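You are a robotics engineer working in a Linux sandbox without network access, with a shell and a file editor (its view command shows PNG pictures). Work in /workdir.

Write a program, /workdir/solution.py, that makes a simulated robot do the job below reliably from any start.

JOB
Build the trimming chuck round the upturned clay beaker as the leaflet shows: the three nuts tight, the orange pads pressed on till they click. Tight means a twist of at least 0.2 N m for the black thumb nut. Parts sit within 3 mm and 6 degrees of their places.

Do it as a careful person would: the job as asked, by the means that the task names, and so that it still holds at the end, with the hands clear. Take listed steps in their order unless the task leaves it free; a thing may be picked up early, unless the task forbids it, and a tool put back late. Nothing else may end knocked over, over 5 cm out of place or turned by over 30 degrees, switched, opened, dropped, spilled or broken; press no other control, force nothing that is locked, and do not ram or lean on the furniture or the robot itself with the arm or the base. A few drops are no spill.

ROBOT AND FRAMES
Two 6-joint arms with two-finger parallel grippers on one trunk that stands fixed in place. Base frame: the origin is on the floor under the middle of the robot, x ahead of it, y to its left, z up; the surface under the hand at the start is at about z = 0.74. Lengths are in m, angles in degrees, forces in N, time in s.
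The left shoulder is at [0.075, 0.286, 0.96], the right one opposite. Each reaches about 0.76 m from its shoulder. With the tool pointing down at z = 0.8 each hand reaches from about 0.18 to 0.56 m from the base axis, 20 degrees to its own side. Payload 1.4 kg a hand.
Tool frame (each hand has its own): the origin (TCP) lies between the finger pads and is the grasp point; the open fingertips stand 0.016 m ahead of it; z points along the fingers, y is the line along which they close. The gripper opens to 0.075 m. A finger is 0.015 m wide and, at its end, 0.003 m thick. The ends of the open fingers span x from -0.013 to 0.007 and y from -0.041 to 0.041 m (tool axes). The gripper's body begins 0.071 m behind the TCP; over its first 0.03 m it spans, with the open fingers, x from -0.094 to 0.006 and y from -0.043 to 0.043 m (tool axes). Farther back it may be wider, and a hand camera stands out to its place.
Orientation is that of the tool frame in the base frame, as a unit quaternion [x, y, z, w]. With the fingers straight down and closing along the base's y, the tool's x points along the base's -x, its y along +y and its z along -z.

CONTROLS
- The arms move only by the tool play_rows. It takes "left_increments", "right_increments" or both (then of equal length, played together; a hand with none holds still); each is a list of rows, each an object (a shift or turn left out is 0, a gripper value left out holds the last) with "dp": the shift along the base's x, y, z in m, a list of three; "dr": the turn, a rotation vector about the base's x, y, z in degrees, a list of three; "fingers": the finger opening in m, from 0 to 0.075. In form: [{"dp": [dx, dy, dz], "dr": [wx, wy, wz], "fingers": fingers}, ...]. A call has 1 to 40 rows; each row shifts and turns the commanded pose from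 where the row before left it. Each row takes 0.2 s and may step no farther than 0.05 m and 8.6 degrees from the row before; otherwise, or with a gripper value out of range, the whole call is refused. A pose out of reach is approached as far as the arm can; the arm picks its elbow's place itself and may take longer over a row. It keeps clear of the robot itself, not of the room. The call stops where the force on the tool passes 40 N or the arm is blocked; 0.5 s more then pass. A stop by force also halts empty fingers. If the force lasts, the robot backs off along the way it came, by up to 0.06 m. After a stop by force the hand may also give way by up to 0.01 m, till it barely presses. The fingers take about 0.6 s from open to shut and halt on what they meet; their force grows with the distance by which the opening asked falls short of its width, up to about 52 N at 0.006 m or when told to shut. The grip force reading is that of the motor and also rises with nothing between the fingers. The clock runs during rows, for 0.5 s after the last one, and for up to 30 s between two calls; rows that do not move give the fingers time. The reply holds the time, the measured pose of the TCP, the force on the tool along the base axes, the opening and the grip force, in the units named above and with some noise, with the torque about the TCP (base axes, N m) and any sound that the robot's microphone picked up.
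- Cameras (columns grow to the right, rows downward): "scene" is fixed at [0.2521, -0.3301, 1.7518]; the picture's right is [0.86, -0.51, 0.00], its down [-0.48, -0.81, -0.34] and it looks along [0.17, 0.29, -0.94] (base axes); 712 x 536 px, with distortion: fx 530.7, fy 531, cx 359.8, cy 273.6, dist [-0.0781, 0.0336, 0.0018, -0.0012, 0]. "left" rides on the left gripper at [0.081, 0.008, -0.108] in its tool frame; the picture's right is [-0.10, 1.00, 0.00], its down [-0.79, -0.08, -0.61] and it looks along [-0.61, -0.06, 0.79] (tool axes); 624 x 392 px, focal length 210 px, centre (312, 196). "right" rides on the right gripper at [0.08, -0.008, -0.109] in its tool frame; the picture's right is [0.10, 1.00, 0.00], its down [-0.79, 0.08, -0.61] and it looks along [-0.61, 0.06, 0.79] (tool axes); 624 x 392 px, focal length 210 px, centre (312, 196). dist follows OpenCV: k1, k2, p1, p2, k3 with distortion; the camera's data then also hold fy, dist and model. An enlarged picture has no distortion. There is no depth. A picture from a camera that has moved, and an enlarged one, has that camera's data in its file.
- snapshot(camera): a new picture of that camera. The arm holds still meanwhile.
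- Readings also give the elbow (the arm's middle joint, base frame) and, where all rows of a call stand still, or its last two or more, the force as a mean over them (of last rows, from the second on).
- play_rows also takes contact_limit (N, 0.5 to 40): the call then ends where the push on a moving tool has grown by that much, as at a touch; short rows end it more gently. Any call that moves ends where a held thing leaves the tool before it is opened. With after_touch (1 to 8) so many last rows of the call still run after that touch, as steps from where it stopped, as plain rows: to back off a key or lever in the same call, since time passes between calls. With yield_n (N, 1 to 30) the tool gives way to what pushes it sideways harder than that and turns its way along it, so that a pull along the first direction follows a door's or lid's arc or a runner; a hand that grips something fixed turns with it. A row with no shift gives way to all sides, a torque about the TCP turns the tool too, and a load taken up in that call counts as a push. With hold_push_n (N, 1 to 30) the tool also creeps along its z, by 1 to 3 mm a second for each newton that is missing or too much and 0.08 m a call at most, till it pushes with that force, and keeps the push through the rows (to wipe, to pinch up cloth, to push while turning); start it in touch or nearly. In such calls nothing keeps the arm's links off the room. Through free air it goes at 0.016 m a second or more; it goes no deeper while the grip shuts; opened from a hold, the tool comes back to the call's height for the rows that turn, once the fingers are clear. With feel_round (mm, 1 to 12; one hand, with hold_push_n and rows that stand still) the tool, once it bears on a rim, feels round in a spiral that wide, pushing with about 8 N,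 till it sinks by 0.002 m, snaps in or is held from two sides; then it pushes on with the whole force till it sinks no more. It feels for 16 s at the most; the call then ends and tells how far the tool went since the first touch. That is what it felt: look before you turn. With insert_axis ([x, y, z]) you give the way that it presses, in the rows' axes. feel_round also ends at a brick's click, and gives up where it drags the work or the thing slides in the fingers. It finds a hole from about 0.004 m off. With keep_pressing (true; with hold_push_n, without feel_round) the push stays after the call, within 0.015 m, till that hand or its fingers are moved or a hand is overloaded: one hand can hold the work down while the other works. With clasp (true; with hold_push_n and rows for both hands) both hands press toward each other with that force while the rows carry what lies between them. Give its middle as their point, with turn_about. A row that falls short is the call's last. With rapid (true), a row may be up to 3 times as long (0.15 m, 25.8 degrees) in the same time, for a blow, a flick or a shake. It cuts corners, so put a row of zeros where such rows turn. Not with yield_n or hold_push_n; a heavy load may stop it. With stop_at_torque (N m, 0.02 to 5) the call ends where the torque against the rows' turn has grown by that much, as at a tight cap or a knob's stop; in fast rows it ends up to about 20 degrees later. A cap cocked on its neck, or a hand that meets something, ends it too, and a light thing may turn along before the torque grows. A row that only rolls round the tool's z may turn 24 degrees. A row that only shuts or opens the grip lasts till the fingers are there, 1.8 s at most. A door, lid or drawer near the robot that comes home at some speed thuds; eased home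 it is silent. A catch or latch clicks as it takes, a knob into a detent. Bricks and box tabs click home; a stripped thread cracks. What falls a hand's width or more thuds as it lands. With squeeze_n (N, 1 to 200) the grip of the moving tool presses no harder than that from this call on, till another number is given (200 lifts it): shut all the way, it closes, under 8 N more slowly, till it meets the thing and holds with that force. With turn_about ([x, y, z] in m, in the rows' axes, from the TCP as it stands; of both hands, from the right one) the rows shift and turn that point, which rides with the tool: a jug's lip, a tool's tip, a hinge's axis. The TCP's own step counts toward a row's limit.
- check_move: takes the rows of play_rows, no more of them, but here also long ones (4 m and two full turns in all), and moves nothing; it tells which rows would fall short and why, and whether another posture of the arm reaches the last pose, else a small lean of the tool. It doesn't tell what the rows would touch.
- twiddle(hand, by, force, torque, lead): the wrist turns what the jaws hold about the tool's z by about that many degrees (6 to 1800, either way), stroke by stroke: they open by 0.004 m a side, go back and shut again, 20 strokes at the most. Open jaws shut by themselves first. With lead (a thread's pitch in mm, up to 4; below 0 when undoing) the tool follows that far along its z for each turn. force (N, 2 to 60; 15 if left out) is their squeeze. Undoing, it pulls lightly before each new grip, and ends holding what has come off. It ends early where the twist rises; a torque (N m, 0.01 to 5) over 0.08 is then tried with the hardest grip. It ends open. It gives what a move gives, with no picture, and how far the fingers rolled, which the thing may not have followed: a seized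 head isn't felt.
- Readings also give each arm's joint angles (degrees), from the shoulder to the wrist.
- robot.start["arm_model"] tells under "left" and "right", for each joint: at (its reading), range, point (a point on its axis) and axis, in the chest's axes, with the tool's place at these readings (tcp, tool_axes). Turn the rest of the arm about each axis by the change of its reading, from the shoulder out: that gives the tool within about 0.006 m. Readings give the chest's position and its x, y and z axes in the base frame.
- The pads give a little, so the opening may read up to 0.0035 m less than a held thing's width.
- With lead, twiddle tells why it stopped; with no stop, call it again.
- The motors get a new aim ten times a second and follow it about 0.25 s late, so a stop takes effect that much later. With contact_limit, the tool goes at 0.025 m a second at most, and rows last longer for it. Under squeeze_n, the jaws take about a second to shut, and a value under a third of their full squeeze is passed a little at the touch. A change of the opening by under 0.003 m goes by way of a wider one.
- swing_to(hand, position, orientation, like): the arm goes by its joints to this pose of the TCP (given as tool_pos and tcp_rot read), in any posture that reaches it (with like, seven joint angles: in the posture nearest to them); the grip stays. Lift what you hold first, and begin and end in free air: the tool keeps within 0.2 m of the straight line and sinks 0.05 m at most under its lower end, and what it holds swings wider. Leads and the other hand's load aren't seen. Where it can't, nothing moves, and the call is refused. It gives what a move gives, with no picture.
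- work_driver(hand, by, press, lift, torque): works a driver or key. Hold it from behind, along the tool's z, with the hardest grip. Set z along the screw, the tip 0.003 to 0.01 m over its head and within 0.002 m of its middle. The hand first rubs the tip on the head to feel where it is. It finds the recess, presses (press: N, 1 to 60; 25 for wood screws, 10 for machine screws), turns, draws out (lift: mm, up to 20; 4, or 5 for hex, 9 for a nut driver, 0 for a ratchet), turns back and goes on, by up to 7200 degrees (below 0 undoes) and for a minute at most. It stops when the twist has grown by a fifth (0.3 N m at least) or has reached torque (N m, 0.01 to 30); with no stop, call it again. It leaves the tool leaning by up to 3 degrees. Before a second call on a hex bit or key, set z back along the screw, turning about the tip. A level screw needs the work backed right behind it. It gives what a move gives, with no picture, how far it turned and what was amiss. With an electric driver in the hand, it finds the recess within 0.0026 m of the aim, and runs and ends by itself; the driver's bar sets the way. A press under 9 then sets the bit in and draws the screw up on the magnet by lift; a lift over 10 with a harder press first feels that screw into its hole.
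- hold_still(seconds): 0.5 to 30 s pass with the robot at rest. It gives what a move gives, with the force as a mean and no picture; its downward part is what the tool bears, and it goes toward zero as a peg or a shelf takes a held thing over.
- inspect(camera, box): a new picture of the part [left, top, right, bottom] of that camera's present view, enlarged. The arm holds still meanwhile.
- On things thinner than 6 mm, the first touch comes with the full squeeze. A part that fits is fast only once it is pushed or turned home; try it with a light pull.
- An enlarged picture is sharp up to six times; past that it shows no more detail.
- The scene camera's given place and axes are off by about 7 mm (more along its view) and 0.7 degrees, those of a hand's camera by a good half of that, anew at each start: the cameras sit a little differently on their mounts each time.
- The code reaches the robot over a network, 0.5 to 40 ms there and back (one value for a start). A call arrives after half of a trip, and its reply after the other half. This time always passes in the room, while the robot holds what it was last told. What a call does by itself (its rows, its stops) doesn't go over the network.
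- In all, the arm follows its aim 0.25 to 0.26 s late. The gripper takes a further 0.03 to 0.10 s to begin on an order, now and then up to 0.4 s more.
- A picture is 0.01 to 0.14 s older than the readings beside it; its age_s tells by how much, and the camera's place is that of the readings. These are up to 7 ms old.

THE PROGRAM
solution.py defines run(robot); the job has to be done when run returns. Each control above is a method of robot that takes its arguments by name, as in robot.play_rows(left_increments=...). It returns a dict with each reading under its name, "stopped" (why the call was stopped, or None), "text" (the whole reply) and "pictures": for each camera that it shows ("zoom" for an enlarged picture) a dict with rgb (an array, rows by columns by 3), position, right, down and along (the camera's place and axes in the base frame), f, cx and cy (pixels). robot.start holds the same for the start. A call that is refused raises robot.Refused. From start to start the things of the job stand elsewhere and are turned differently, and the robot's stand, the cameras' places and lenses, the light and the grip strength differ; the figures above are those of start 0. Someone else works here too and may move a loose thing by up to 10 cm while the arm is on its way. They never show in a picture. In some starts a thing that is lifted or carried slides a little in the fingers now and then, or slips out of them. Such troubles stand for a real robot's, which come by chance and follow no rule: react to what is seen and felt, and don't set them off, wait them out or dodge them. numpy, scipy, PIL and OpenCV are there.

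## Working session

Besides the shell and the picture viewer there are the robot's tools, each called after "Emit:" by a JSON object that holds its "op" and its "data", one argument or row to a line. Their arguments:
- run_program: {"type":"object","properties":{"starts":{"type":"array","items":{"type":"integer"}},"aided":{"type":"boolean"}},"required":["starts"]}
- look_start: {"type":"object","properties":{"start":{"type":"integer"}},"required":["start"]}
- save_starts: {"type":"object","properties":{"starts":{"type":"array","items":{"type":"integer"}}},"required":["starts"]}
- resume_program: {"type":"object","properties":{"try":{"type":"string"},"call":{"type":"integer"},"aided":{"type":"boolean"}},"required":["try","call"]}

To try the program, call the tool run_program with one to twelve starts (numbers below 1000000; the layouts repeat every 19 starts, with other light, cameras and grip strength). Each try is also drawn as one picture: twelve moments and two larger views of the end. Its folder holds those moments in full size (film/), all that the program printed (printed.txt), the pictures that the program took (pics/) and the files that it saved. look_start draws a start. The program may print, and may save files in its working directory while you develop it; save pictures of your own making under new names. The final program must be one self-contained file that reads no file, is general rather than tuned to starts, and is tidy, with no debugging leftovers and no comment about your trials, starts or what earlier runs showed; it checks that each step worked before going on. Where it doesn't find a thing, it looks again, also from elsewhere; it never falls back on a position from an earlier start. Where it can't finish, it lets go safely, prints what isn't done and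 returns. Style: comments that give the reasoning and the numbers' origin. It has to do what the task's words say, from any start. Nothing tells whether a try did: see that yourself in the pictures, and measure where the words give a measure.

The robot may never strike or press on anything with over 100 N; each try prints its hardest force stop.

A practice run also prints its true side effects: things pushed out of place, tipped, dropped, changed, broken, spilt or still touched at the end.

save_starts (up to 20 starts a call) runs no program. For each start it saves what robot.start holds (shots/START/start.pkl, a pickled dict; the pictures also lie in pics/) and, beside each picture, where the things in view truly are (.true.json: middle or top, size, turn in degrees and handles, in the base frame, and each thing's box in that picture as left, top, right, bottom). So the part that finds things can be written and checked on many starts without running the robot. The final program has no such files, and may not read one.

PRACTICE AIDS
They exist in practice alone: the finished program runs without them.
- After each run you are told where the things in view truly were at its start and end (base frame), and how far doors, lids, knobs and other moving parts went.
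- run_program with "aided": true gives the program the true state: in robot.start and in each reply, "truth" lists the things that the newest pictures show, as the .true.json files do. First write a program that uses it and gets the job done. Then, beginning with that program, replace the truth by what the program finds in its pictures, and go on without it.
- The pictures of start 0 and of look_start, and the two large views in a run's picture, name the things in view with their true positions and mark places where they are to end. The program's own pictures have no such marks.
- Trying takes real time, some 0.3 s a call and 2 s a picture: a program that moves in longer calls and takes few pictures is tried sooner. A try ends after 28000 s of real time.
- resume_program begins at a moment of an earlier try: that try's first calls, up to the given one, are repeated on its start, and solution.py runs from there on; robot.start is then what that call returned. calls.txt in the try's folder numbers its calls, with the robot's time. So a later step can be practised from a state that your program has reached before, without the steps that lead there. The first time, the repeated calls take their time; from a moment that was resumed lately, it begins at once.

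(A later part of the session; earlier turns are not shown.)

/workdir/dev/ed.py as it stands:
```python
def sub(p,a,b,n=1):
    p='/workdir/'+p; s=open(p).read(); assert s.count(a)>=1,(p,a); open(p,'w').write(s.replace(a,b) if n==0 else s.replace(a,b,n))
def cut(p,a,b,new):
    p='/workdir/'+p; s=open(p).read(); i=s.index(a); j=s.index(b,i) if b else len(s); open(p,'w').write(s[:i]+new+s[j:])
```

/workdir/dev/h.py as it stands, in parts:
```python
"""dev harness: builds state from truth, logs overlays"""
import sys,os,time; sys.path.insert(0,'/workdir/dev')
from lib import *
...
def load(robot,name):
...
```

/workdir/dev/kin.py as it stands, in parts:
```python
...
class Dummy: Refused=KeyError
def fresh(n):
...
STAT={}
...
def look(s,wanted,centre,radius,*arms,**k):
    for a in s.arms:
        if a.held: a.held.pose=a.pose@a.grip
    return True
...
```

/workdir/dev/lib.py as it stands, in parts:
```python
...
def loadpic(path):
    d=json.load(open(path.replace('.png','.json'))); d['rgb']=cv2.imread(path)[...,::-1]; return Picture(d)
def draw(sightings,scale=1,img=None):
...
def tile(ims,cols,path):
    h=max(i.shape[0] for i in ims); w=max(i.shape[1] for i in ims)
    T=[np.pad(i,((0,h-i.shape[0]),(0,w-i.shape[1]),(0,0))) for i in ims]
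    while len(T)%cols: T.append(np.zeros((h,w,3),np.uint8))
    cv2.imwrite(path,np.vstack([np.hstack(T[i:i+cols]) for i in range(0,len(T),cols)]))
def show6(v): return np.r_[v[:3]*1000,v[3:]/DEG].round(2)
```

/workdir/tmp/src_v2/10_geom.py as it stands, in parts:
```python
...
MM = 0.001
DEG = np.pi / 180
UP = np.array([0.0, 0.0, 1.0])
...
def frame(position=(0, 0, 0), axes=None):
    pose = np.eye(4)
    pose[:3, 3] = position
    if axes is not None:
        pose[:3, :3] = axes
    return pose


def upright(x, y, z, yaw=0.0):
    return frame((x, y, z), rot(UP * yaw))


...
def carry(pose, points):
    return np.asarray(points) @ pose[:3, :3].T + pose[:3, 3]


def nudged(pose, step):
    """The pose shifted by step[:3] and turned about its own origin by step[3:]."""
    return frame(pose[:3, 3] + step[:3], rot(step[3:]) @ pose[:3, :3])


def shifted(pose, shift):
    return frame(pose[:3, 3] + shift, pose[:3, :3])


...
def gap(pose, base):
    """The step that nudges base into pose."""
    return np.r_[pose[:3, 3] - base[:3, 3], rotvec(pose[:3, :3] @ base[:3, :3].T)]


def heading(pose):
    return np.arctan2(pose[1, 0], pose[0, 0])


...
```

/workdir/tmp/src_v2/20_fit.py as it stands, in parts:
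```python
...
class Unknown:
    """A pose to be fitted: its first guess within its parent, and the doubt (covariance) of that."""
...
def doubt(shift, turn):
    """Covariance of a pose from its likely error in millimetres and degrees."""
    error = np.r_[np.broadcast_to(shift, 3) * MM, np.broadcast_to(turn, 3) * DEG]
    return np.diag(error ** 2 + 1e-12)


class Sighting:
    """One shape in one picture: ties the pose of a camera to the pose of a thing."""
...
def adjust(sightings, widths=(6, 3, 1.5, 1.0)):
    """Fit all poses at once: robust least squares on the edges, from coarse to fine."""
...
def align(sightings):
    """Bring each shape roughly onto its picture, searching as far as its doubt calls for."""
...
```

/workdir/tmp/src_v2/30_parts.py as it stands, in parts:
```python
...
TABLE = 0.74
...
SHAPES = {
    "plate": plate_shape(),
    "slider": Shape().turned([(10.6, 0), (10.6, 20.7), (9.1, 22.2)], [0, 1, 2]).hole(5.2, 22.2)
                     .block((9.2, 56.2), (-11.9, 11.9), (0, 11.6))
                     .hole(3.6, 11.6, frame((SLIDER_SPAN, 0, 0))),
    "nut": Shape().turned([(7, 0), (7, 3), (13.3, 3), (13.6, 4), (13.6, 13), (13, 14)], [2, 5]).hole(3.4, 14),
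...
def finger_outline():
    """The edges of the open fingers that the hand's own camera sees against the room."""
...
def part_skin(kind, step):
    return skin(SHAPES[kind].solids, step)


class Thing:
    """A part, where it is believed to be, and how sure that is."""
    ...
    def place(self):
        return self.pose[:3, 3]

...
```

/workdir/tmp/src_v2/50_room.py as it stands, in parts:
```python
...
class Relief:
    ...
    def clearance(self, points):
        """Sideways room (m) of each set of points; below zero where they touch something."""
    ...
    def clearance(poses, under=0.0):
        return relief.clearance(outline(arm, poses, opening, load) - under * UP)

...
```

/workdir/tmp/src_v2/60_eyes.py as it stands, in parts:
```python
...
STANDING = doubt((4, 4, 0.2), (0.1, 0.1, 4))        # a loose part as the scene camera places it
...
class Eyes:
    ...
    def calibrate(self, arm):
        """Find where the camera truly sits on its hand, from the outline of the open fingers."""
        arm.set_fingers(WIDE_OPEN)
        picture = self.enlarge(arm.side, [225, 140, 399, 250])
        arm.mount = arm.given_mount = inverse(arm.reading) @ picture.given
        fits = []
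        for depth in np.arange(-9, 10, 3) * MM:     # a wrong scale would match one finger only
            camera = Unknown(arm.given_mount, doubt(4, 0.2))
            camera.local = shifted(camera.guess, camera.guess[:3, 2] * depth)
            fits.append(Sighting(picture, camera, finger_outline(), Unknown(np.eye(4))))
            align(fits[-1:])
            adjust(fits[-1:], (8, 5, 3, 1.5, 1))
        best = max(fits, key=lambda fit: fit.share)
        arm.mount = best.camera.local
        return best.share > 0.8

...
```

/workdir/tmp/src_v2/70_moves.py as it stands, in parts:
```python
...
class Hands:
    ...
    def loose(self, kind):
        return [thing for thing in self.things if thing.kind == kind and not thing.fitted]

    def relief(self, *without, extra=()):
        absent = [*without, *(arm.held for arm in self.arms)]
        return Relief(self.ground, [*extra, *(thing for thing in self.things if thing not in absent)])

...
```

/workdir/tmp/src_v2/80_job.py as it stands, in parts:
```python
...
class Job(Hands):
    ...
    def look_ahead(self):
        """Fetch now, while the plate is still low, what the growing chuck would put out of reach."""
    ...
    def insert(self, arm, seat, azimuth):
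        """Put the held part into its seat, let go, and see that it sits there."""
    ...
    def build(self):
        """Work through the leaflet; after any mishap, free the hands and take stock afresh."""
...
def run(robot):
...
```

```bash
cd /workdir && cat > dev/cal.py <<'E'
"""redo the finger calibration on recorded pictures: python dev/cal.py RUNDIR... (all pictures with the calibration's box)"""
import sys; sys.path.insert(0,'/workdir/dev')
from lib import *
def cal_pics(run):
    out=[]
    for f in sorted(glob.glob(f'/workdir/runs/{run}/pics/*_zoom.json'),key=lambda f:int(f.split('/')[-1].split('_')[0]))[:120]:
        d=json.load(open(f))
        if abs(d['cx']-312)<0.06 and abs(d['cy']-199.6)<0.06: out.append(f.replace('.json','.png'))
    return out
def nominal(side):
    s=1 if side=='left' else -1
    ax=np.array([[-0.10*s,1,0],[-0.79,-0.08*s,-0.61],[-0.61,-0.06*s,0.79]]).T; u,_,vt=np.linalg.svd(ax)
    return frame([0.081,0.008*s,-0.108],u@vt)
def mounts(run):
    """given mounts from the start's pictures are not saved with the tool pose, so use shots where there"""
    return None
def fit(picture,given,depths=np.arange(-9,10,3),dd=doubt(4,0.2)):
    fits=[]
    for depth in np.array(depths)*MM:
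        camera=Unknown(given,dd); camera.local=shifted(camera.guess,camera.guess[:3,2]*depth)
        fits.append(Sighting(picture,camera,finger_outline(),Unknown(np.eye(4))))
        align(fits[-1:]); adjust(fits[-1:],(8,5,3,1.5,1))
    return fits
E
python - <<'E'
import sys; sys.path.insert(0,'dev')
from cal import *
from h import load
class R: start=None; Refused=KeyError
H=load(R(),'s_050_start202_95')
P=cal_pics('050_start202'); print(P)
ims=[]
for p,arm in zip(P,[H.arms[0]]+[H.arms[1]]*3):
    fs=fit(loadpic(p),arm.given_mount)
    print(arm.side,[(round(f.share,2),*show6(gap(f.camera.local,arm.given_mount))[:3]) for f in fs])
    b=max(fs,key=lambda f:f.share); ims.append(draw([b],1))
tile(ims,2,'tmp/m.png')
E
```

```text
['/workdir/runs/050_start202/pics/059_zoom.png', '/workdir/runs/050_start202/pics/063_zoom.png', '/workdir/runs/050_start202/pics/066_zoom.png', '/workdir/runs/050_start202/pics/070_zoom.png', '/workdir/runs/050_start202/pics/163_zoom.png', '/workdir/runs/050_start202/pics/166_zoom.png', '/workdir/runs/050_start202/pics/169_zoom.png']
left [(0.57, np.float64(3.24), np.float64(-2.02), np.float64(-8.72)), (0.55, np.float64(1.1), np.float64(-1.12), np.float64(-4.84)), (1.0, np.float64(-2.09), np.float64(0.04), np.float64(0.55)), (1.0, np.float64(-2.09), np.float64(0.04), np.float64(0.55)), (1.0, np.float64(-2.09), np.float64(0.04), np.float64(0.55)), (1.0, np.float64(-2.09), np.float64(0.04), np.float64(0.55)), (1.0, np.float64(-2.09), np.float64(0.04), np.float64(0.55))]
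right [(0.49, np.float64(1.52), np.float64(-3.98), np.float64(-5.73)), (0.49, np.float64(0.87), np.float64(-3.53), np.float64(-4.4)), (0.51, np.float64(0.14), np.float64(-3.07), np.float64(-3.13)), (0.64, np.float64(-2.56), np.float64(-1.45), np.float64(2.08)), (0.62, np.float64(-2.97), np.float64(-1.21), np.float64(2.78)), (0.64, np.float64(-3.28), np.float64(-1.01), np.float64(3.34)), (0.64, np.float64(-3.44), np.float64(-0.89), np.float64(3.71))]
right [(0.5, np.float64(1.96), np.float64(-4.22), np.float64(-6.46)), (0.5, np.float64(1.27), np.float64(-3.79), np.float64(-5.13)), (0.49, np.float64(0.4), np.float64(-3.21), np.float64(-3.37)), (0.63, np.float64(-2.4), np.float64(-1.5), np.float64(1.82)), (0.62, np.float64(-2.83), np.float64(-1.27), np.float64(2.46)), (0.65, np.float64(-3.71), np.float64(-0.74), np.float64(4.13)), (0.64, np.float64(-3.81), np.float64(-0.67), np.float64(4.26))]
right [(0.52, np.float64(2.17), np.float64(-4.34), np.float64(-6.67)), (0.49, np.float64(1.46), np.float64(-3.88), np.float64(-5.27)), (0.46, np.float64(1.3), np.float64(-3.81), np.float64(-5.1)), (0.62, np.float64(-2.31), np.float64(-1.55), np.float64(1.48)), (0.63, np.float64(-2.74), np.float64(-1.3), np.float64(2.38)), (0.65, np.float64(-3.43), np.float64(-0.86), np.float64(3.65)), (0.67, np.float64(-3.52), np.float64(-0.83), np.float64(3.81))]
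```

View /workdir/tmp/m.png

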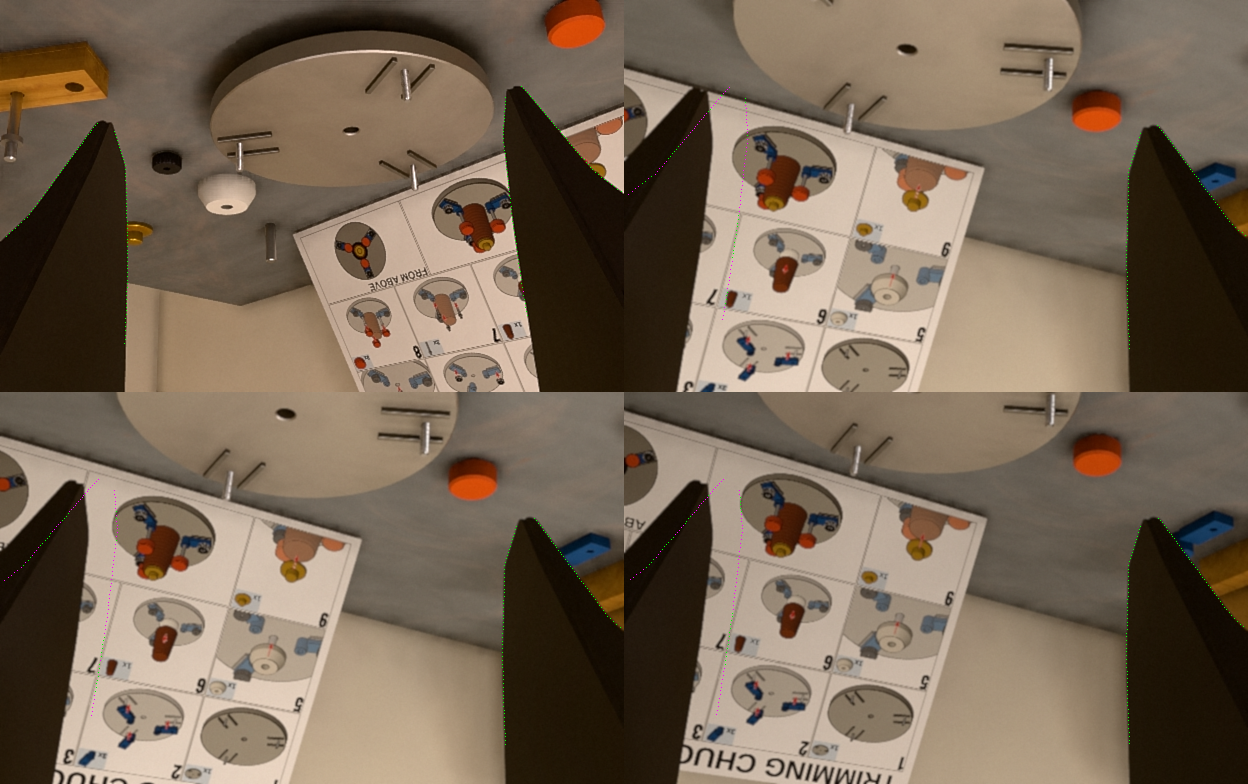

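```bash
cd /workdir && python - <<'E'
import glob,re,numpy as np
seen={}
for f in sorted(glob.glob('runs/*/log.txt')):
    for l in open(f):
        if l.startswith('MISSING'):
            v=[np.array(list(map(float,x.split(',')))) for x in re.findall(r'array\(\[(.*?)\]\)',l)]
            seen[f.split('start')[1].split('/')[0]]=v; break
V=np.array([v for vs in seen.values() for v in vs]); al=np.array([-0.61,0,0.79]); dn=np.array([-0.79,0,-0.61])
print(len(V)); print('along',np.sort(V@al).round(1)); print('down sd',(V@dn).std(),np.abs(V@dn).max(),'side sd',V[:,1].std(),np.abs(V[:,1]).max(),'along sd',(V@al).std())
E
python - <<'E'
import sys; sys.path.insert(0,'dev')
from cal import *
from h import load
class R: start=None; Refused=KeyError
H=load(R(),'s_050_start202_95')
P=cal_pics('050_start202')
for p,arm in zip(P,[H.arms[0]]+[H.arms[1]]*2):
  for dd in (doubt(4,0.2),doubt(8,0.2)):
    fs=fit(loadpic(p),arm.given_mount,np.arange(-24,25,3),dd)
    print(arm.side,[(round(f.share,2),round(float(gap(f.camera.local,arm.given_mount)[:3]@arm.given_mount[:3,2]*1000),1)) for f in fs])
E
```

```text
100
along [-8.9 -8.9 -8.9 -8.4 -8.1 -7.5 -7.4 -7.1 -6.9 -6.3 -5.8 -5.4 -5.3 -4.9
 -4.8 -4.8 -4.8 -4.5 -4.2 -4.2 -4.1 -3.8 -3.8 -3.2 -3.2 -3.1 -3.  -3.
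 -3.  -2.7 -2.7 -2.4 -2.3 -2.2 -2.2 -2.  -1.9 -1.7 -1.7 -1.7 -1.5 -1.5
 -1.3 -1.3 -1.3 -1.  -1.  -0.9 -0.8 -0.8 -0.7 -0.6 -0.4 -0.3 -0.3 -0.3
 -0.1  0.1  0.7  1.   1.1  1.2  1.2  1.2  1.4  1.6  1.7  1.7  2.2  2.3
  2.5  2.8  2.9  2.9  3.   3.   3.2  3.3  3.9  4.   4.   4.2  4.3  4.5
  4.5  5.2  5.2  6.3  6.8  6.9  7.   7.4  7.5  7.6  7.9  8.1  8.4 10.4
 10.5 12.2]
down sd 2.2426288080063537 6.8437 side sd 2.462034156952336 6.44 along sd 4.712516468034463
left [(0.56, -10.1), (0.57, -10.0), (0.58, -9.7), (0.65, -8.3), (0.57, -9.8), (0.57, -8.8), (0.55, -4.4), (1.0, 1.7), (1.0, 1.7), (1.0, 1.7), (1.0, 1.7), (1.0, 1.7), (0.52, 8.5), (0.54, 10.3), (0.5, 4.8), (0.5, 7.8), (0.5, 12.6)]
left [(0.4, -16.5), (0.48, -15.2), (0.47, -16.6), (0.58, -11.6), (0.57, -10.2), (0.57, -10.2), (0.55, -10.1), (1.0, 1.7), (1.0, 1.7), (1.0, 1.7), (1.0, 1.7), (1.0, 1.7), (0.52, 10.5), (0.49, 13.0), (0.48, 15.8), (0.5, 21.7), (0.51, 22.4)]
right [(0.32, -4.2), (0.45, -14.9), (0.45, -15.0), (0.4, -11.6), (0.51, -5.8), (0.49, -5.7), (0.49, -4.2), (0.51, -2.7), (0.64, 3.1), (0.62, 3.9), (0.64, 4.6), (0.64, 5.0), (1.0, 14.9), (1.0, 14.9), (1.0, 14.9), (1.0, 14.9), (1.0, 14.9)]
right [(0.31, -9.8), (0.44, -15.1), (0.44, -15.0), (0.45, -15.0), (0.44, -7.3), (0.49, -5.8), (0.47, -4.2), (0.52, -3.0), (0.64, 3.2), (0.64, 4.2), (0.64, 5.0), (0.67, 5.7), (1.0, 14.9), (1.0, 14.9), (1.0, 14.9), (1.0, 14.9), (0.57, 23.6)]
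right [(0.39, -3.1), (0.39, -2.8), (0.41, -10.2), (0.44, -8.1), (0.5, -6.5), (0.5, -6.6), (0.5, -5.1), (0.49, -3.1), (0.63, 2.8), (0.62, 3.6), (0.65, 5.5), (0.64, 5.7), (1.0, 14.9), (1.0, 14.9), (1.0, 14.9), (1.0, 14.9), (1.0, 14.9)]
right [(0.37, -6.9), (0.37, -6.9), (0.45, -10.5), (0.45, -10.4), (0.42, -10.3), (0.5, -6.6), (0.5, -6.6), (0.49, -3.1), (0.63, 2.8), (0.62, 3.8), (0.64, 5.7), (0.64, 5.9), (0.99, 14.9), (0.99, 14.9), (0.99, 14.9), (0.99, 14.9), (0.59, 18.8)]
```

```bash
cd /workdir && python - <<'E'
import sys; sys.path.insert(0,'dev')
from ed import *
sub('src/60_eyes.py',"""        for depth in np.arange(-9, 10, 3) * MM:     # a wrong scale would match one finger only""",
"""        # At a wrong scale only one finger matches, so distances up to five times the stated error are tried.
        for depth in np.arange(-24, 25, 4) * MM:""")
E
grep -n "np.arange(-24, 25, 4)" -B3 -A8 src/60_eyes.py; ls runs/049_start200/film; sed -n 55,135p runs/049_start200/calls.txt | awk '{printf "%s:%s:%s ", $1,$2,substr($4,1,1)}'; cat dev/mont.py
```

```text
75-        arm.mount = arm.given_mount = inverse(arm.reading) @ picture.given
76-        fits = []
77-        # At a wrong scale only one finger matches, so distances up to five times the stated error are tried.
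78:        for depth in np.arange(-24, 25, 4) * MM:
79-            camera = Unknown(arm.given_mount, doubt(4, 0.2))
80-            camera.local = shifted(camera.guess, camera.guess[:3, 2] * depth)
81-            fits.append(Sighting(picture, camera, finger_outline(), Unknown(np.eye(4))))
82-            align(fits[-1:])
83-            adjust(fits[-1:], (8, 5, 3, 1.5, 1))
84-        best = max(fits, key=lambda fit: fit.share)
85-        arm.mount = best.camera.local
86-        return best.share > 0.8
00_0s.png
01_39s.png
02_77s.png
03_117s.png
04_175s.png
05_254s.png
06_402s.png
07_560s.png
08_728s.png
09_855s.png
10_1002s.png
11_1164s.png
55:32.2:i 56:35.2:p 57:35.2:i 58:36.1:i 59:39.1:p 60:39.1:i 61:49.2:p 62:49.2:i 63:50.8:p 64:50.8:i 65:52.2:p 66:52.3:i 67:53.3:p 68:54.4:p 69:56.1:p 70:56.2:i 71:58.6:p 72:58.6:i 73:60.3:p 74:61.6:p 75:63.0:p 76:64.3:p 77:65.2:p 78:66.4:p 79:67.9:p 80:67.9:i 81:71.4:p 82:71.4:i 83:73.0:p 84:73.0:i 85:74.4:p 86:74.4:i 87:75.4:p 88:76.6:p 89:78.3:p 90:78.3:i 91:84.7:p 92:84.7:i 93:84.8:i 94:86.6:p 95:86.6:i 96:88.0:p 97:88.0:i 98:92.0:p 99:93.0:p 100:95.1:p 101:95.1:i 102:96.2:p 103:98.2:p 104:99.2:p 105:100.5:p 106:101.8:p 107:103.2:p 108:104.5:p 109:105.8:p 110:107.2:p 111:108.5:p 112:109.9:p 113:111.2:p 114:112.5:p 115:113.9:p 116:115.2:p 117:116.6:p 118:117.5:p 119:118.6:p 120:120.6:p 121:121.5:p 122:123.3:p 123:125.3:p 124:126.2:p 125:135.1:p 126:138.6:p 127:142.4:p 128:142.4:i 129:142.7:i 130:142.8:i 131:142.9:i 132:143.0:i 133:143.1:i 134:143.1:i 135:143.2:i import sys,cv2,numpy as np
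out=sys.argv[1]; cols=int(sys.argv[2]); w=int(sys.argv[3])
ims=[cv2.imread(f) for f in sys.argv[4:]]
h=max(int(round(i.shape[0]*w/i.shape[1])) for i in ims)
T=[]
for f,i in zip(sys.argv[4:],ims):
    i=cv2.resize(i,(w,int(round(i.shape[0]*w/i.shape[1]))),interpolation=cv2.INTER_AREA)
    t=np.zeros((h,w,3),np.uint8); t[:i.shape[0]]=i
    cv2.putText(t,f.split('/')[-1][:-4],(3,14),0,0.5,(0,255,255),1); T.append(t)
while len(T)%cols: T.append(np.zeros((h,w,3),np.uint8))
cv2.imwrite(out,np.vstack([np.hstack(T[i:i+cols]) for i in range(0,len(T),cols)]))
```

```bash
cd /workdir && cat > dev/pic.py <<'E'
"""python dev/pic.py RUN call... -> montage tmp/m.png of the pictures taken at these calls"""
import sys,glob,os,subprocess
d='/workdir/runs/'+sys.argv[1]
calls=[int(l.split()[0]) for l in open(d+'/calls.txt') if l[0].isdigit() and l.split()[3]=='inspect']
f=sorted(int(os.path.basename(x).split('_')[0]) for x in glob.glob(d+'/pics/*_zoom.json'))
m=dict(zip(calls,f))
cols=int(os.environ.get('COLS',3)); w=int(os.environ.get('W',460))
print({c:m[int(c)] for c in sys.argv[2:]})
subprocess.run(['python','/workdir/dev/mont.py','/workdir/tmp/m.png',str(cols),str(w)]+[f'{d}/pics/{m[int(c)]:03d}_zoom.png' for c in sys.argv[2:]])
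E
python dev/pic.py 049_start200 86 90 92 93 95 97 101 128 129
```

```text
{'86': 97, '90': 102, '92': 105, '93': 106, '95': 108, '97': 110, '101': 115, '128': 149, '129': 150}
```

View /workdir/tmp/m.png

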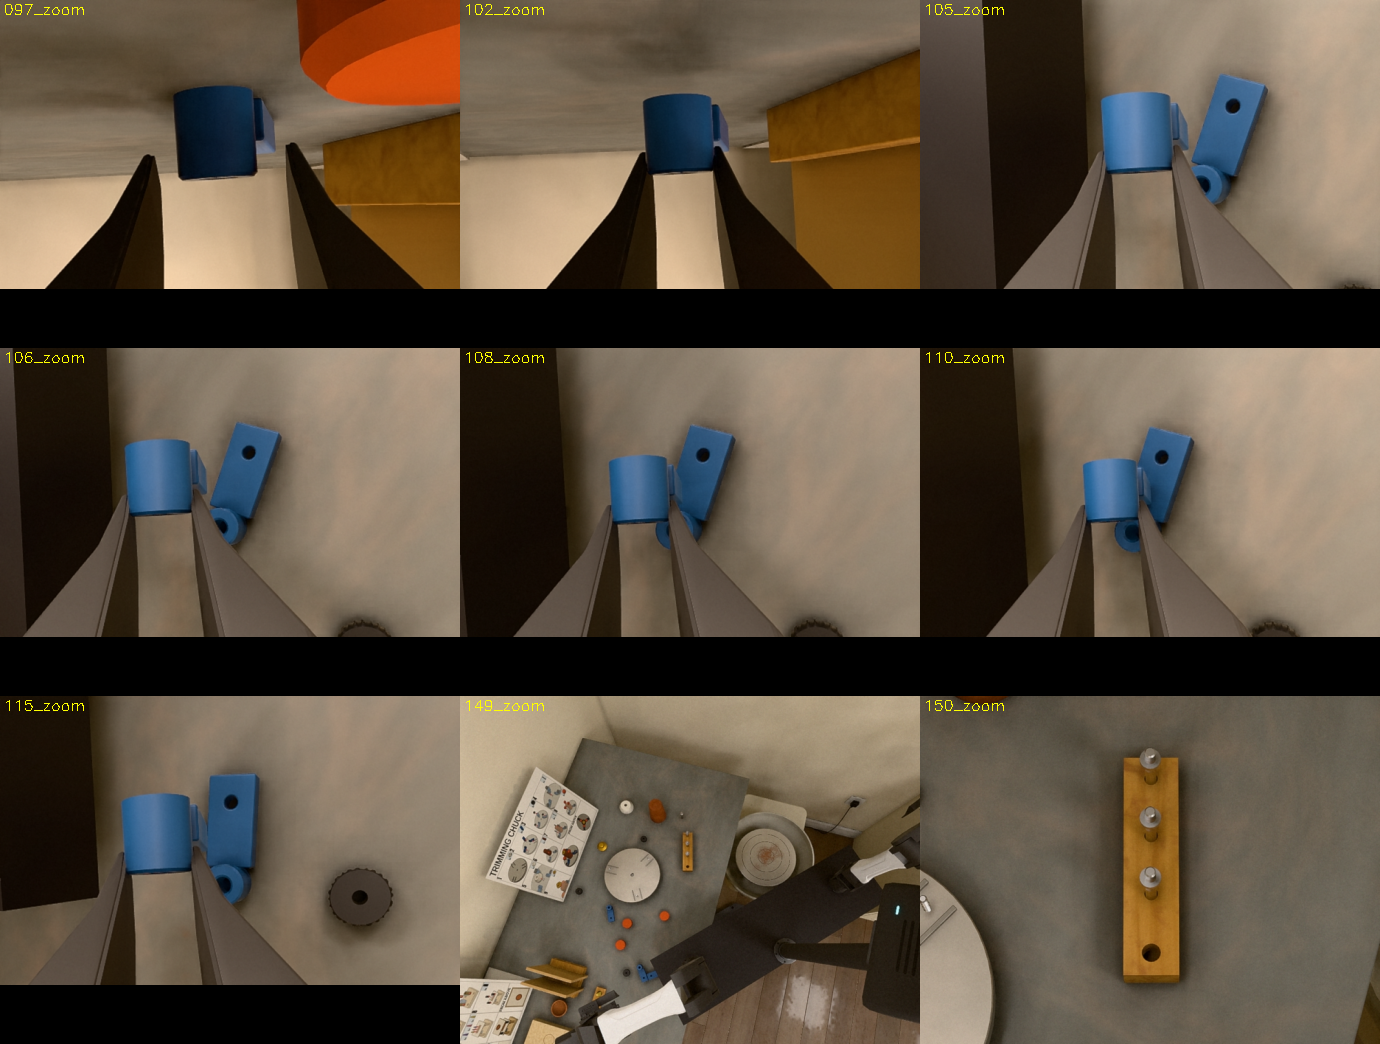

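```bash
cd /workdir && cat dev/kin.py; ls tmp/sv_*; ls tmp/s_050_start200*; grep -n "def route" -A24 src/50_room.py | head -5
```

```text
"""offline kinematic run of the planner from saved survey states"""
import sys,io,contextlib,traceback; sys.path.insert(0,'/workdir/dev')
from h import *
class Dummy: Refused=KeyError
def fresh(n):
    class U(pickle.Unpickler):
        def persistent_load(s,i): return None
    old,_=U(open(f'/workdir/tmp/sv_{n}.pkl','rb')).load()
    r=Dummy(); r.start=pickle.load(open(f'/workdir/shots/{n}/start.pkl','rb'))
    H=Job(r)
    for a,b in zip(H.arms,old.arms): a.__dict__.update({k:v for k,v in b.__dict__.items() if k not in('robot','linkage')})
    for t in old.things:
        u=Thing(t.kind,t.pose,t.spread); u.fitted=t.fitted; H.things.append(u)
        if t.kind=='plate': H.plate=u
    if n=='16': H.loose('nut')[2].pose=upright(.55,.12,TABLE)
    H.ground=old.ground; H.bench=old.bench; H.eyes.scene=old.eyes.scene
    H.survey=H.anchor=lambda *a,**k:None
    H.ground=np.maximum(np.where(old.ground==np.float32(.915),TABLE,old.ground),Relief.bare(H.arms)); H.lay_out()
    return H
STAT={}
def play(s,commands,fingers=None,**o):
    for c in commands:
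        if s.linkage.room(c)<-1*MM:
            print('   SHORT',s.side,c[:3,3],s.linkage.room(c)); s.command=s.reading; return False
        s.note(c); s.command=c
    STAT['rows']=STAT.get('rows',0)+len(commands)
    if fingers is not None:
        if fingers>0: s.opening=fingers
        else:
            t=HH.last_move.thing if s.held is None else s.held
            s.opening=GRIPS[t.kind][0]*MM if sys._getframe(1).f_code.co_name=='set_fingers' else 0.0
    return True
Arm.play=play
def look(s,wanted,centre,radius,*arms,**k):
    for a in s.arms:
        if a.held: a.held.pose=a.pose@a.grip
    return True
Hands.look=look
def lower(s,arm,pose,azimuth,end,**k):
    ok=arm.reach_for([s.holding(arm,pose,azimuth,0)]); arm.heard_click=True
    if not ok: raise Trouble('short lowering')
    return 0.0
Hands.lower=lower
def tighten(s,seat):
    arm,pitch,az=s.strokes(seat.thing)
    print('   strokes',arm.side,round(pitch/DEG),round((az[0]-az[-1])/DEG))
    s.straddle(arm,seat.thing,az[-1],pitch,spare=RELEASE); s.rise_from(arm,seat.thing)
Job.tighten=tighten
tp=Hands.take_post
def take_post(s,*a):
    r=tp(s,*a)
    if r is None: print('   NOPOST')
    return r
Hands.take_post=take_post
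Hands.check_table=Job.inspect=lambda s: None
def fail(s,*a): raise SystemError
Job.free_hands=fail
def runit(n):
    global HH
    HH=H=fresh(n)
    out=io.StringIO(); t=time.time(); STAT.clear()
    with contextlib.redirect_stdout(out):
        try: H.build()
        except SystemError: pass
        except Exception: traceback.print_exc(file=out)
    L=[l for l in out.getvalue().split('\n') if not l.startswith(('   at','   final','   lowered','   press','   bear'))]
    open(f'/workdir/tmp/kin_{n}.txt','w').write('\n'.join(L))
    P=[l.split() for l in L if l.startswith('plan')]
    print(n,'done',sum(s.done for s in H.seats),'carries',len(P),'rows',STAT.get('rows'),'nopost',sum('NOPOST' in l for l in L),'strokes',[int(l.split()[-1]) for l in L if 'strokes' in l],f'{time.time()-t:.0f}s',[l[:130] for l in L if l.startswith(('!!','   SHORT','push')) or 'Error' in l],flush=True)
    return H
if __name__=='__main__':
    for n in sys.argv[1:]: runit(n)
tmp/sv_0.pkl
tmp/sv_1.pkl
tmp/sv_10.pkl
tmp/sv_11.pkl
tmp/sv_12.pkl
tmp/sv_13.pkl
tmp/sv_14.pkl
tmp/sv_15.pkl
tmp/sv_16.pkl
tmp/sv_17.pkl
tmp/sv_18.pkl
tmp/sv_2.pkl
tmp/sv_3.pkl
tmp/sv_4.pkl
tmp/sv_5.pkl
tmp/sv_6.pkl
tmp/sv_7.pkl
tmp/sv_8.pkl
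tmp/sv_9.pkl
tmp/s_050_start200_1091.pkl
tmp/s_050_start200_1210.pkl
tmp/s_050_start200_410.pkl
tmp/s_050_start200_564.pkl
tmp/s_050_start200_616.pkl
tmp/s_050_start200_662.pkl
tmp/s_050_start200_767.pkl
tmp/s_050_start200_875.pkl
tmp/s_050_start200_983.pkl
156:def route(arm, start, goal, relief, opening=None):
157-    """The lowest way up, across and down that keeps well clear of things, or None."""
158-    load = None if arm.held is None else carry(arm.grip, part_skin(arm.held.kind, 5 * MM))
159-    pace = 0.04 if load is None else 0.03
160-
```

```bash
cd /workdir && cat > dev/ks.py <<'E'
"""stress test of the planner: kinematic runs with arms' errors borrowed from other runs and the table jiggled.
python dev/ks.py MODE SEED0 COUNT layouts...   MODE: ahead (only look_ahead) | all"""
import sys; sys.path.insert(0,'/workdir/dev')
import kin; from kin import *
def old(path):
    class U(pickle.Unpickler):
        def persistent_load(s,i): return None
    return U(open(path,'rb')).load()[0]
if not os.path.exists('/workdir/tmp/errs.pkl'):
    E={}
    for f in sorted(glob.glob('/workdir/tmp/s_0[345]*_start*.pkl')):
        k=f.split('start')[1].split('_')[0]
        if k in E: continue
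        try: H=old(f); E[k]=[(a.error.copy(),gap(a.mount,a.given_mount)) for a in H.arms]
        except Exception as e: pass
    pickle.dump(E,open('/workdir/tmp/errs.pkl','wb'))
ERR=list(pickle.load(open('/workdir/tmp/errs.pkl','rb')).values())
def jiggled(n,seed,size=None):
    rng=np.random.default_rng(seed*100+int(n)); H=fresh(str(n)); e=ERR[rng.integers(len(ERR))]
    size=float(os.environ.get('JIG',4)) if size is None else size
    for a,(err,m) in zip(H.arms,e):
        a.error[2:15]=err[2:15]; a.error[:2]+=rng.normal(0,3*MM,2); a.mount=nudged(a.given_mount,m)
    for t in H.things:
        if not t.fitted and t.kind not in('rack','rod'):
            for _ in range(50):
                p=shifted(t.pose,np.r_[rng.normal(0,size*MM,2),0])@upright(0,0,0,rng.normal(0,size*2*DEG))
                u=Thing(t.kind,p)
                if H.relief(t).clearance(carry(p,part_skin(t.kind,5*MM))[None]+MM*UP)[0]>15*MM or size<5: t.pose=p; break
    return H
def one(n,seed,mode):
    H=kin.HH=jiggled(n,seed); out=io.StringIO(); t=time.time(); STAT.clear(); res='ok'
    with contextlib.redirect_stdout(out):
        try: H.look_ahead() if mode=='ahead' else H.build()
        except Trouble as e: res='TROUBLE '+str(e)+' @'+'>'.join(f.name for f in traceback.extract_tb(e.__traceback__)[2:])
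        except SystemError: res='FAIL'
        except Exception: traceback.print_exc(file=out); res='EXC'
    L=out.getvalue().split('\n')
    open(f'/workdir/tmp/ks_{n}_{seed}.txt','w').write('\n'.join(L))
    print(n,seed,res,'carries',sum(l.startswith('plan') for l in L),'rakes',sum(l.startswith('push') for l in L),'rows',STAT.get('rows'),f'{time.time()-t:.0f}s',[l[:110] for l in L if l.startswith(('!!','   SHORT'))],flush=True)
    return H
if __name__=='__main__':
    for seed in range(int(sys.argv[2]),int(sys.argv[2])+int(sys.argv[3])):
        for n in sys.argv[4:]: one(n,seed,sys.argv[1])
E
export OMP_NUM_THREADS=1 OPENBLAS_NUM_THREADS=1; timeout 100 python dev/ks.py ahead 0 1 10; (timeout 400 python dev/ks.py ahead 1 12 10 > tmp/a.txt 2>&1 &) ; timeout 400 python dev/ks.py ahead 1 3 7 8 15 18 > tmp/b.txt 2>&1; sleep 5; cat tmp/a.txt tmp/b.txt
```

```text
10 0 EXC carries 1 rakes 1 rows 26 26s []
10 1 EXC carries 1 rakes 1 rows 28 28s []
10 2 EXC carries 1 rakes 1 rows 35 22s []
10 3 EXC carries 1 rakes 1 rows 36 21s []
10 4 EXC carries 1 rakes 1 rows 28 22s []
10 5 EXC carries 1 rakes 1 rows 28 22s []
7 1 EXC carries 1 rakes 1 rows 56 12s []
8 1 EXC carries 1 rakes 1 rows 38 15s []
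15 1 EXC carries 1 rakes 1 rows 57 8s []
18 1 EXC carries 1 rakes 1 rows 28 12s []
7 2 EXC carries 1 rakes 1 rows 55 10s []
8 2 ok carries 0 rakes 0 rows None 2s []
15 2 EXC carries 1 rakes 1 rows 53 10s []
18 2 EXC carries 1 rakes 1 rows 28 13s []
7 3 EXC carries 1 rakes 1 rows 56 12s []
8 3 ok carries 0 rakes 0 rows None 2s []
15 3 EXC carries 1 rakes 1 rows 56 11s []
18 3 EXC carries 1 rakes 1 rows 35 13s []
```

```bash
cd /workdir; pkill -f dev/ks.py; tail -12 tmp/ks_7_1.txt; cmp solution.py tmp/solution_v2.py && echo "solution.py is the tidy v2"
```

```text
  File "/workdir/src/70_moves.py", line 467, in pick
    self.check_hold(arm)
    ~~~~~~~~~~~~~~~^^^^^
  File "/workdir/src/70_moves.py", line 479, in check_hold
    pictures = [self.eyes.shoot(camera, middle, thing.shape.reach + 12 * MM)
                ~~~~~~~~~~~~~~~^^^^^^^^^^^^^^^^^^^^^^^^^^^^^^^^^^^^^^^^^^^^^
  File "/workdir/src/60_eyes.py", line 65, in shoot
    picture = self.enlarge(name, [*(middle - half), *(middle + half)])
  File "/workdir/src/60_eyes.py", line 48, in enlarge
    data = self.robot.inspect(camera=name, box=[int(round(v)) for v in box])["pictures"]["zoom"]
           ^^^^^^^^^^^^^^^^^^
AttributeError: 'Dummy' object has no attribute 'inspect'
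solution.py is the tidy v2
```

```bash
cd /workdir && python - <<'E'
import sys; sys.path.insert(0,'dev')
from ed import *
sub('dev/kin.py',"Hands.look=look\n","Hands.look=look\nHands.check_hold=lambda s,arm,*w: look(s,[],None,None)\n")
E
export OMP_NUM_THREADS=1 OPENBLAS_NUM_THREADS=1; (timeout 420 python dev/ks.py ahead 1 12 10 > tmp/a.txt 2>&1 &) ; timeout 420 python dev/ks.py ahead 1 5 7 8 15 18 > tmp/b.txt 2>&1; while pgrep -f "ks.py ahead" >/dev/null; do sleep 3; done; cat tmp/a.txt tmp/b.txt | cut -c1-200
```

```text
10 1 ok carries 4 rakes 3 rows 498 55s []
10 2 ok carries 2 rakes 2 rows 329 33s []
10 3 ok carries 2 rakes 2 rows 330 28s []
10 4 ok carries 3 rakes 2 rows 351 33s []
10 5 ok carries 3 rakes 2 rows 371 33s []
10 6 ok carries 2 rakes 2 rows 302 29s []
10 7 ok carries 2 rakes 2 rows 330 29s []
10 8 ok carries 2 rakes 2 rows 332 25s []
10 9 ok carries 3 rakes 2 rows 425 30s []
10 10 ok carries 3 rakes 2 rows 358 18s []
10 11 ok carries 2 rakes 2 rows 336 27s []
10 12 ok carries 4 rakes 2 rows 479 37s []
7 1 ok carries 2 rakes 1 rows 209 15s []
8 1 ok carries 1 rakes 1 rows 140 17s []
15 1 ok carries 1 rakes 1 rows 169 12s []
18 1 ok carries 2 rakes 1 rows 192 17s []
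7 2 ok carries 2 rakes 1 rows 235 13s []
8 2 ok carries 0 rakes 0 rows None 2s []
15 2 ok carries 1 rakes 1 rows 184 11s []
18 2 ok carries 2 rakes 1 rows 197 16s []
7 3 ok carries 2 rakes 1 rows 208 14s []
8 3 ok carries 0 rakes 0 rows None 2s []
15 3 ok carries 1 rakes 1 rows 140 12s []
18 3 ok carries 1 rakes 1 rows 158 14s []
7 4 ok carries 1 rakes 1 rows 173 12s []
8 4 ok carries 1 rakes 1 rows 158 16s []
15 4 ok carries 1 rakes 1 rows 167 10s []
18 4 ok carries 2 rakes 1 rows 198 15s []
7 5 ok carries 0 rakes 0 rows None 2s []
8 5 ok carries 1 rakes 1 rows 143 14s []
15 5 ok carries 1 rakes 1 rows 143 10s []
18 5 ok carries 2 rakes 1 rows 198 14s []
```

```bash
cd /workdir && ls runs/050_start200/M*.png | head -3; python dev/mont.py tmp/m.png 2 700 $(ls runs/050_start200/M*.png | head -2); cat > /tmp/r200.py <<'E'
import sys; sys.path.insert(0,'/workdir/dev')
import kin; from kin import *
from ks import old
def state():
    H=old('/workdir/tmp/s_050_start200_410.pkl'); H.robot=Dummy(); H.mishaps=(Trouble,)
    for t in H.things: t.shape=SHAPES[t.kind]
    H.eyes.mirages.clear(); kin.HH=H
    print([(t.kind,t.place.round(3).tolist(),round(heading(t.pose)/DEG)) for t in H.loose('slider')])
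    return H
if __name__=='__main__':
    H=state()
    if len(H.loose('slider'))<3: H.things.append(Thing('slider',upright(0.087,0.486,TABLE,159*DEG)@frame((-0.0228,0,0)),STANDING))
    s=max(H.loose('slider'),key=lambda t:t.place[1]); s.pose=upright(0.358,0.602,TABLE,121*DEG)@frame((-0.0228,0,0))
    try: H.look_ahead(); print('ok')
    except Trouble as e: traceback.print_exc()
E
OMP_NUM_THREADS=1 python /tmp/r200.py 2>&1 | tail -20
```

```text
runs/050_start200/M0057.png
runs/050_start200/M0142.png
runs/050_start200/M0273.png
Traceback (most recent call last):
  File "/tmp/r200.py", line 14, in <module>
    try: H.look_ahead(); print('ok')
         ~~~~~~~~~~~~^^
  File "/workdir/src/80_job.py", line 119, in look_ahead
    self.free_up(thing, later)
    ~~~~~~~~~~~~^^^^^^^^^^^^^^
  File "/workdir/src/70_moves.py", line 608, in free_up
    raise self.astray(thing, "is where no hand can take it")
lib.Trouble: the slider is where no hand can take it
[('slider', [0.345, 0.599, 0.74], 52), ('slider', [0.429, 0.492, 0.74], 162)]
```

View /workdir/tmp/m.png

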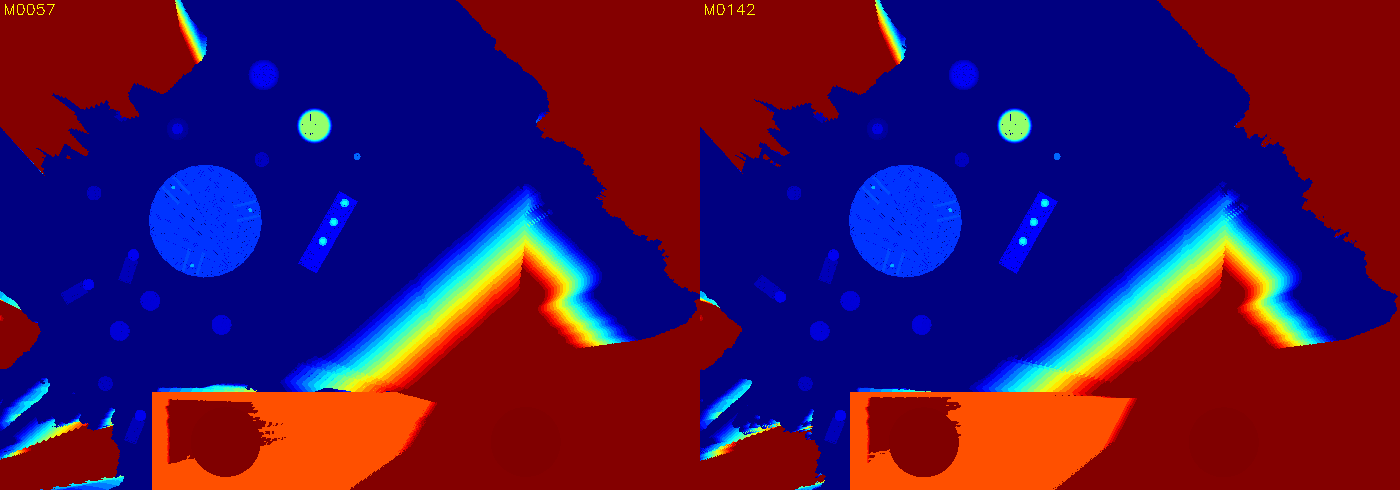

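```bash
cd /workdir && cat dev/stub_survey.py; python - <<'E'
import json,glob,os
d='runs/050_start200'
calls=[int(l.split()[0]) for l in open(d+'/calls.txt') if l[0].isdigit() and l.split()[3]=='inspect']
f=sorted(int(os.path.basename(x).split('_')[0]) for x in glob.glob(d+'/pics/*_zoom.json'))
o=[]
for c,n in zip(calls,f):
    if c>58: break
    j=json.load(open(f'{d}/pics/{n:03d}_zoom.json'))
    if j['f']<560: o.append(c); print(c,n,round(j['f']),[round(v,2) for v in j['position']])
os.system('python dev/pic.py 050_start200 '+' '.join(map(str,o[1:7])))
E
```

```text
import sys; sys.path.insert(0,'/workdir/dev')
from h2 import *
def run(robot):
    H=start(robot); i=tag().split('start')[1]
    def f():
        H.lay_out(); save(H,f's_{tag()}_{H.robot.n}')
        T=[from_truth(t) for t in json.load(open(f'/workdir/shots/{i}/pics/000_scene.true.json'))['things'] if t['name'] in KIND]
        P=[t for t in T if t.kind=='plate'][0]; d=((heading(H.plate.pose)-heading(P.pose))/DEG+60)%120-60
        M=upright(*H.plate.place,d*DEG)@inverse(frame(P.place)); out=[]
        for t in T:
            e=min((apart(M@t.pose,o.pose) for o in H.things if o.kind==t.kind),default=9)
            out.append(f'{t.kind[:2]}{e/MM:.0f}')
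        print('!! frame',np.round((H.plate.place-P.place)/MM),round(d,1),*out,'missing',H.missing(),'t',H.robot.t)
        print('!! untakeable',[t.kind for t in H.things if t.kind in GRIPS and not H.takeable(t)])
    go(H,f)
{'10': 11, '42': 45, '46': 50, '52': 56, '54': 59, '55': 60}
3 4 457 [0.14, 0.28, 1.93]
10 11 457 [0.14, 0.28, 1.93]
42 45 457 [0.14, 0.28, 1.93]
46 50 531 [0.19, 0.32, 1.06]
52 56 210 [0.19, 0.32, 1.06]
54 59 210 [0.14, 0.4, 1.05]
55 60 210 [0.14, -0.19, 1.06]
57 63 210 [0.22, -0.28, 1.05]
```

View /workdir/tmp/m.png

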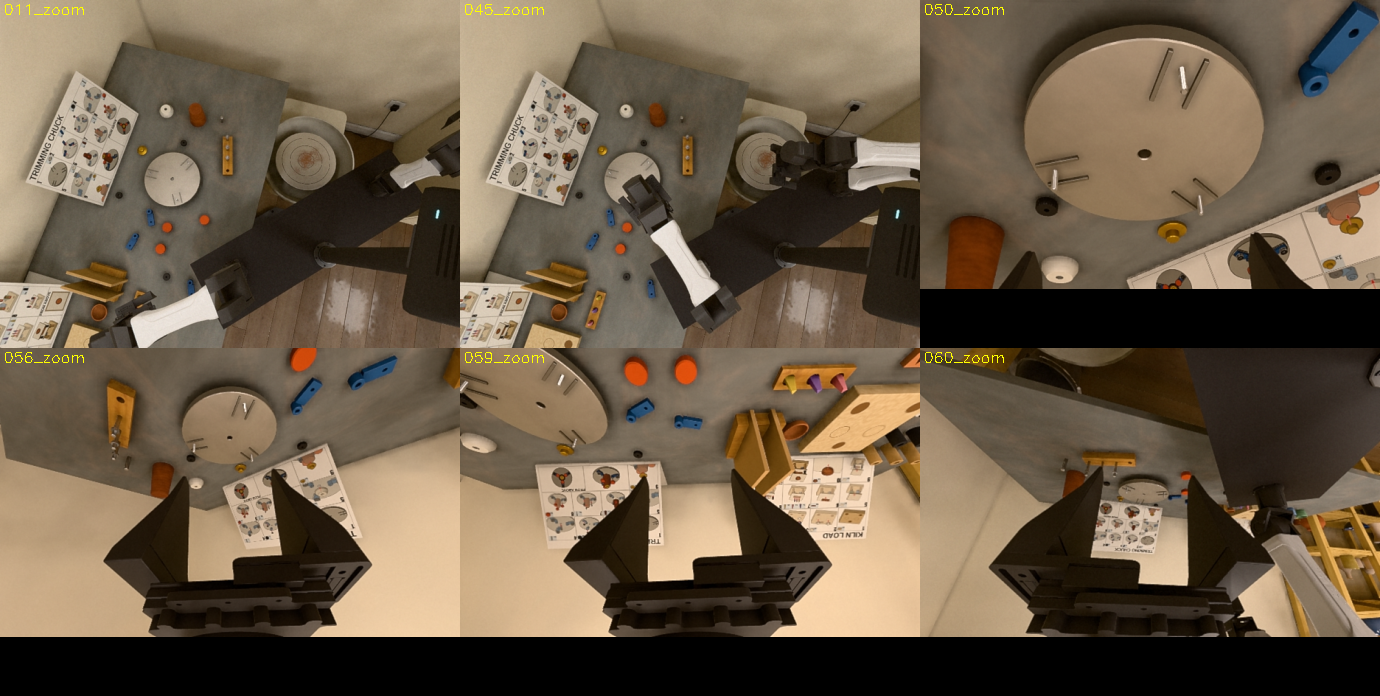

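```bash
cd /workdir && cat dev/cl.py | head -50; cat dev/cl2.py | head -30
```

```text
"""replay a survey offline and keep its overviews"""
from rp import *
def views(run):
    i=run.split('start')[1]; f=f'/workdir/tmp/views_{run}.pkl'
    T=Tape(run,0); T.start=pickle.load(open(f'/workdir/shots/{int(i) if os.path.exists(f"/workdir/shots/{i}") else 0}/start.pkl','rb')); H=Job(T); T.H=H; out=[]
    cl=Overview.clutter
    def g(s):
        out.append(dict(name=s.name,picture=s.picture,camera=s.eyes.camera(s.arm),tints=s.tints,struck=s.struck.copy(),veiled=s.veiled)); return cl(s)
    Overview.clutter=g
    try: H.lay_out()
    except Desync as e: print('desync',e)
    Overview.clutter=cl
    for v in out: v['picture']={'rgb':v['picture'].rgb,'f':v['picture'].f,'cx':v['picture'].centre[0]+.5,'cy':v['picture'].centre[1]+.5,'right':[1,0,0],'down':[0,1,0],'along':[0,0,1],'position':[0,0,0]}; v['tints']=v['tints'].astype(np.float16)
    pickle.dump((out,[(t.kind,t.pose) for t in H.things]),open(f,'wb')); print(run,len(out))
if __name__=='__main__':
    for r in sys.argv[1:]: views(r)
from h import *
def load_views(run):
    out,things=pickle.load(open(f'/workdir/tmp/views_{run}.pkl','rb')); V=[]
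    for d in out:
        v=Overview.__new__(Overview); v.__dict__.update(d); v.picture=Picture(d['picture']); v.tints=d['tints'].astype(np.float32); v.places=Relief.places(); v.arm=None
        v.eyes=type('E',(),{'camera':lambda s,a,c=d['camera']:c})(); V.append(v)
    return V,things
if __name__=='__main__':
    V,things=load_views(sys.argv[1]); ims=[]; hulls=[]
    for v in V:
        hulls.append(v.clutter()); im=v.picture.rgb[...,::-1].copy(); im[v.free]=im[v.free]*.6+np.array([0,100,0]); ims.append(cv2.resize(im,(712,round(712*im.shape[0]/im.shape[1])),interpolation=cv2.INTER_AREA))
    rel=np.min(hulls,0); m=cv2.applyColorMap(((rel-TABLE)/0.2*255).clip(0,255).astype(np.uint8),cv2.COLORMAP_JET)[130:620,130:830][::-1,::-1]
    cv2.imwrite(f'/workdir/tmp/map_{sys.argv[1]}.png',m); tile(ims,2,'/workdir/tmp/m.jpg')
```

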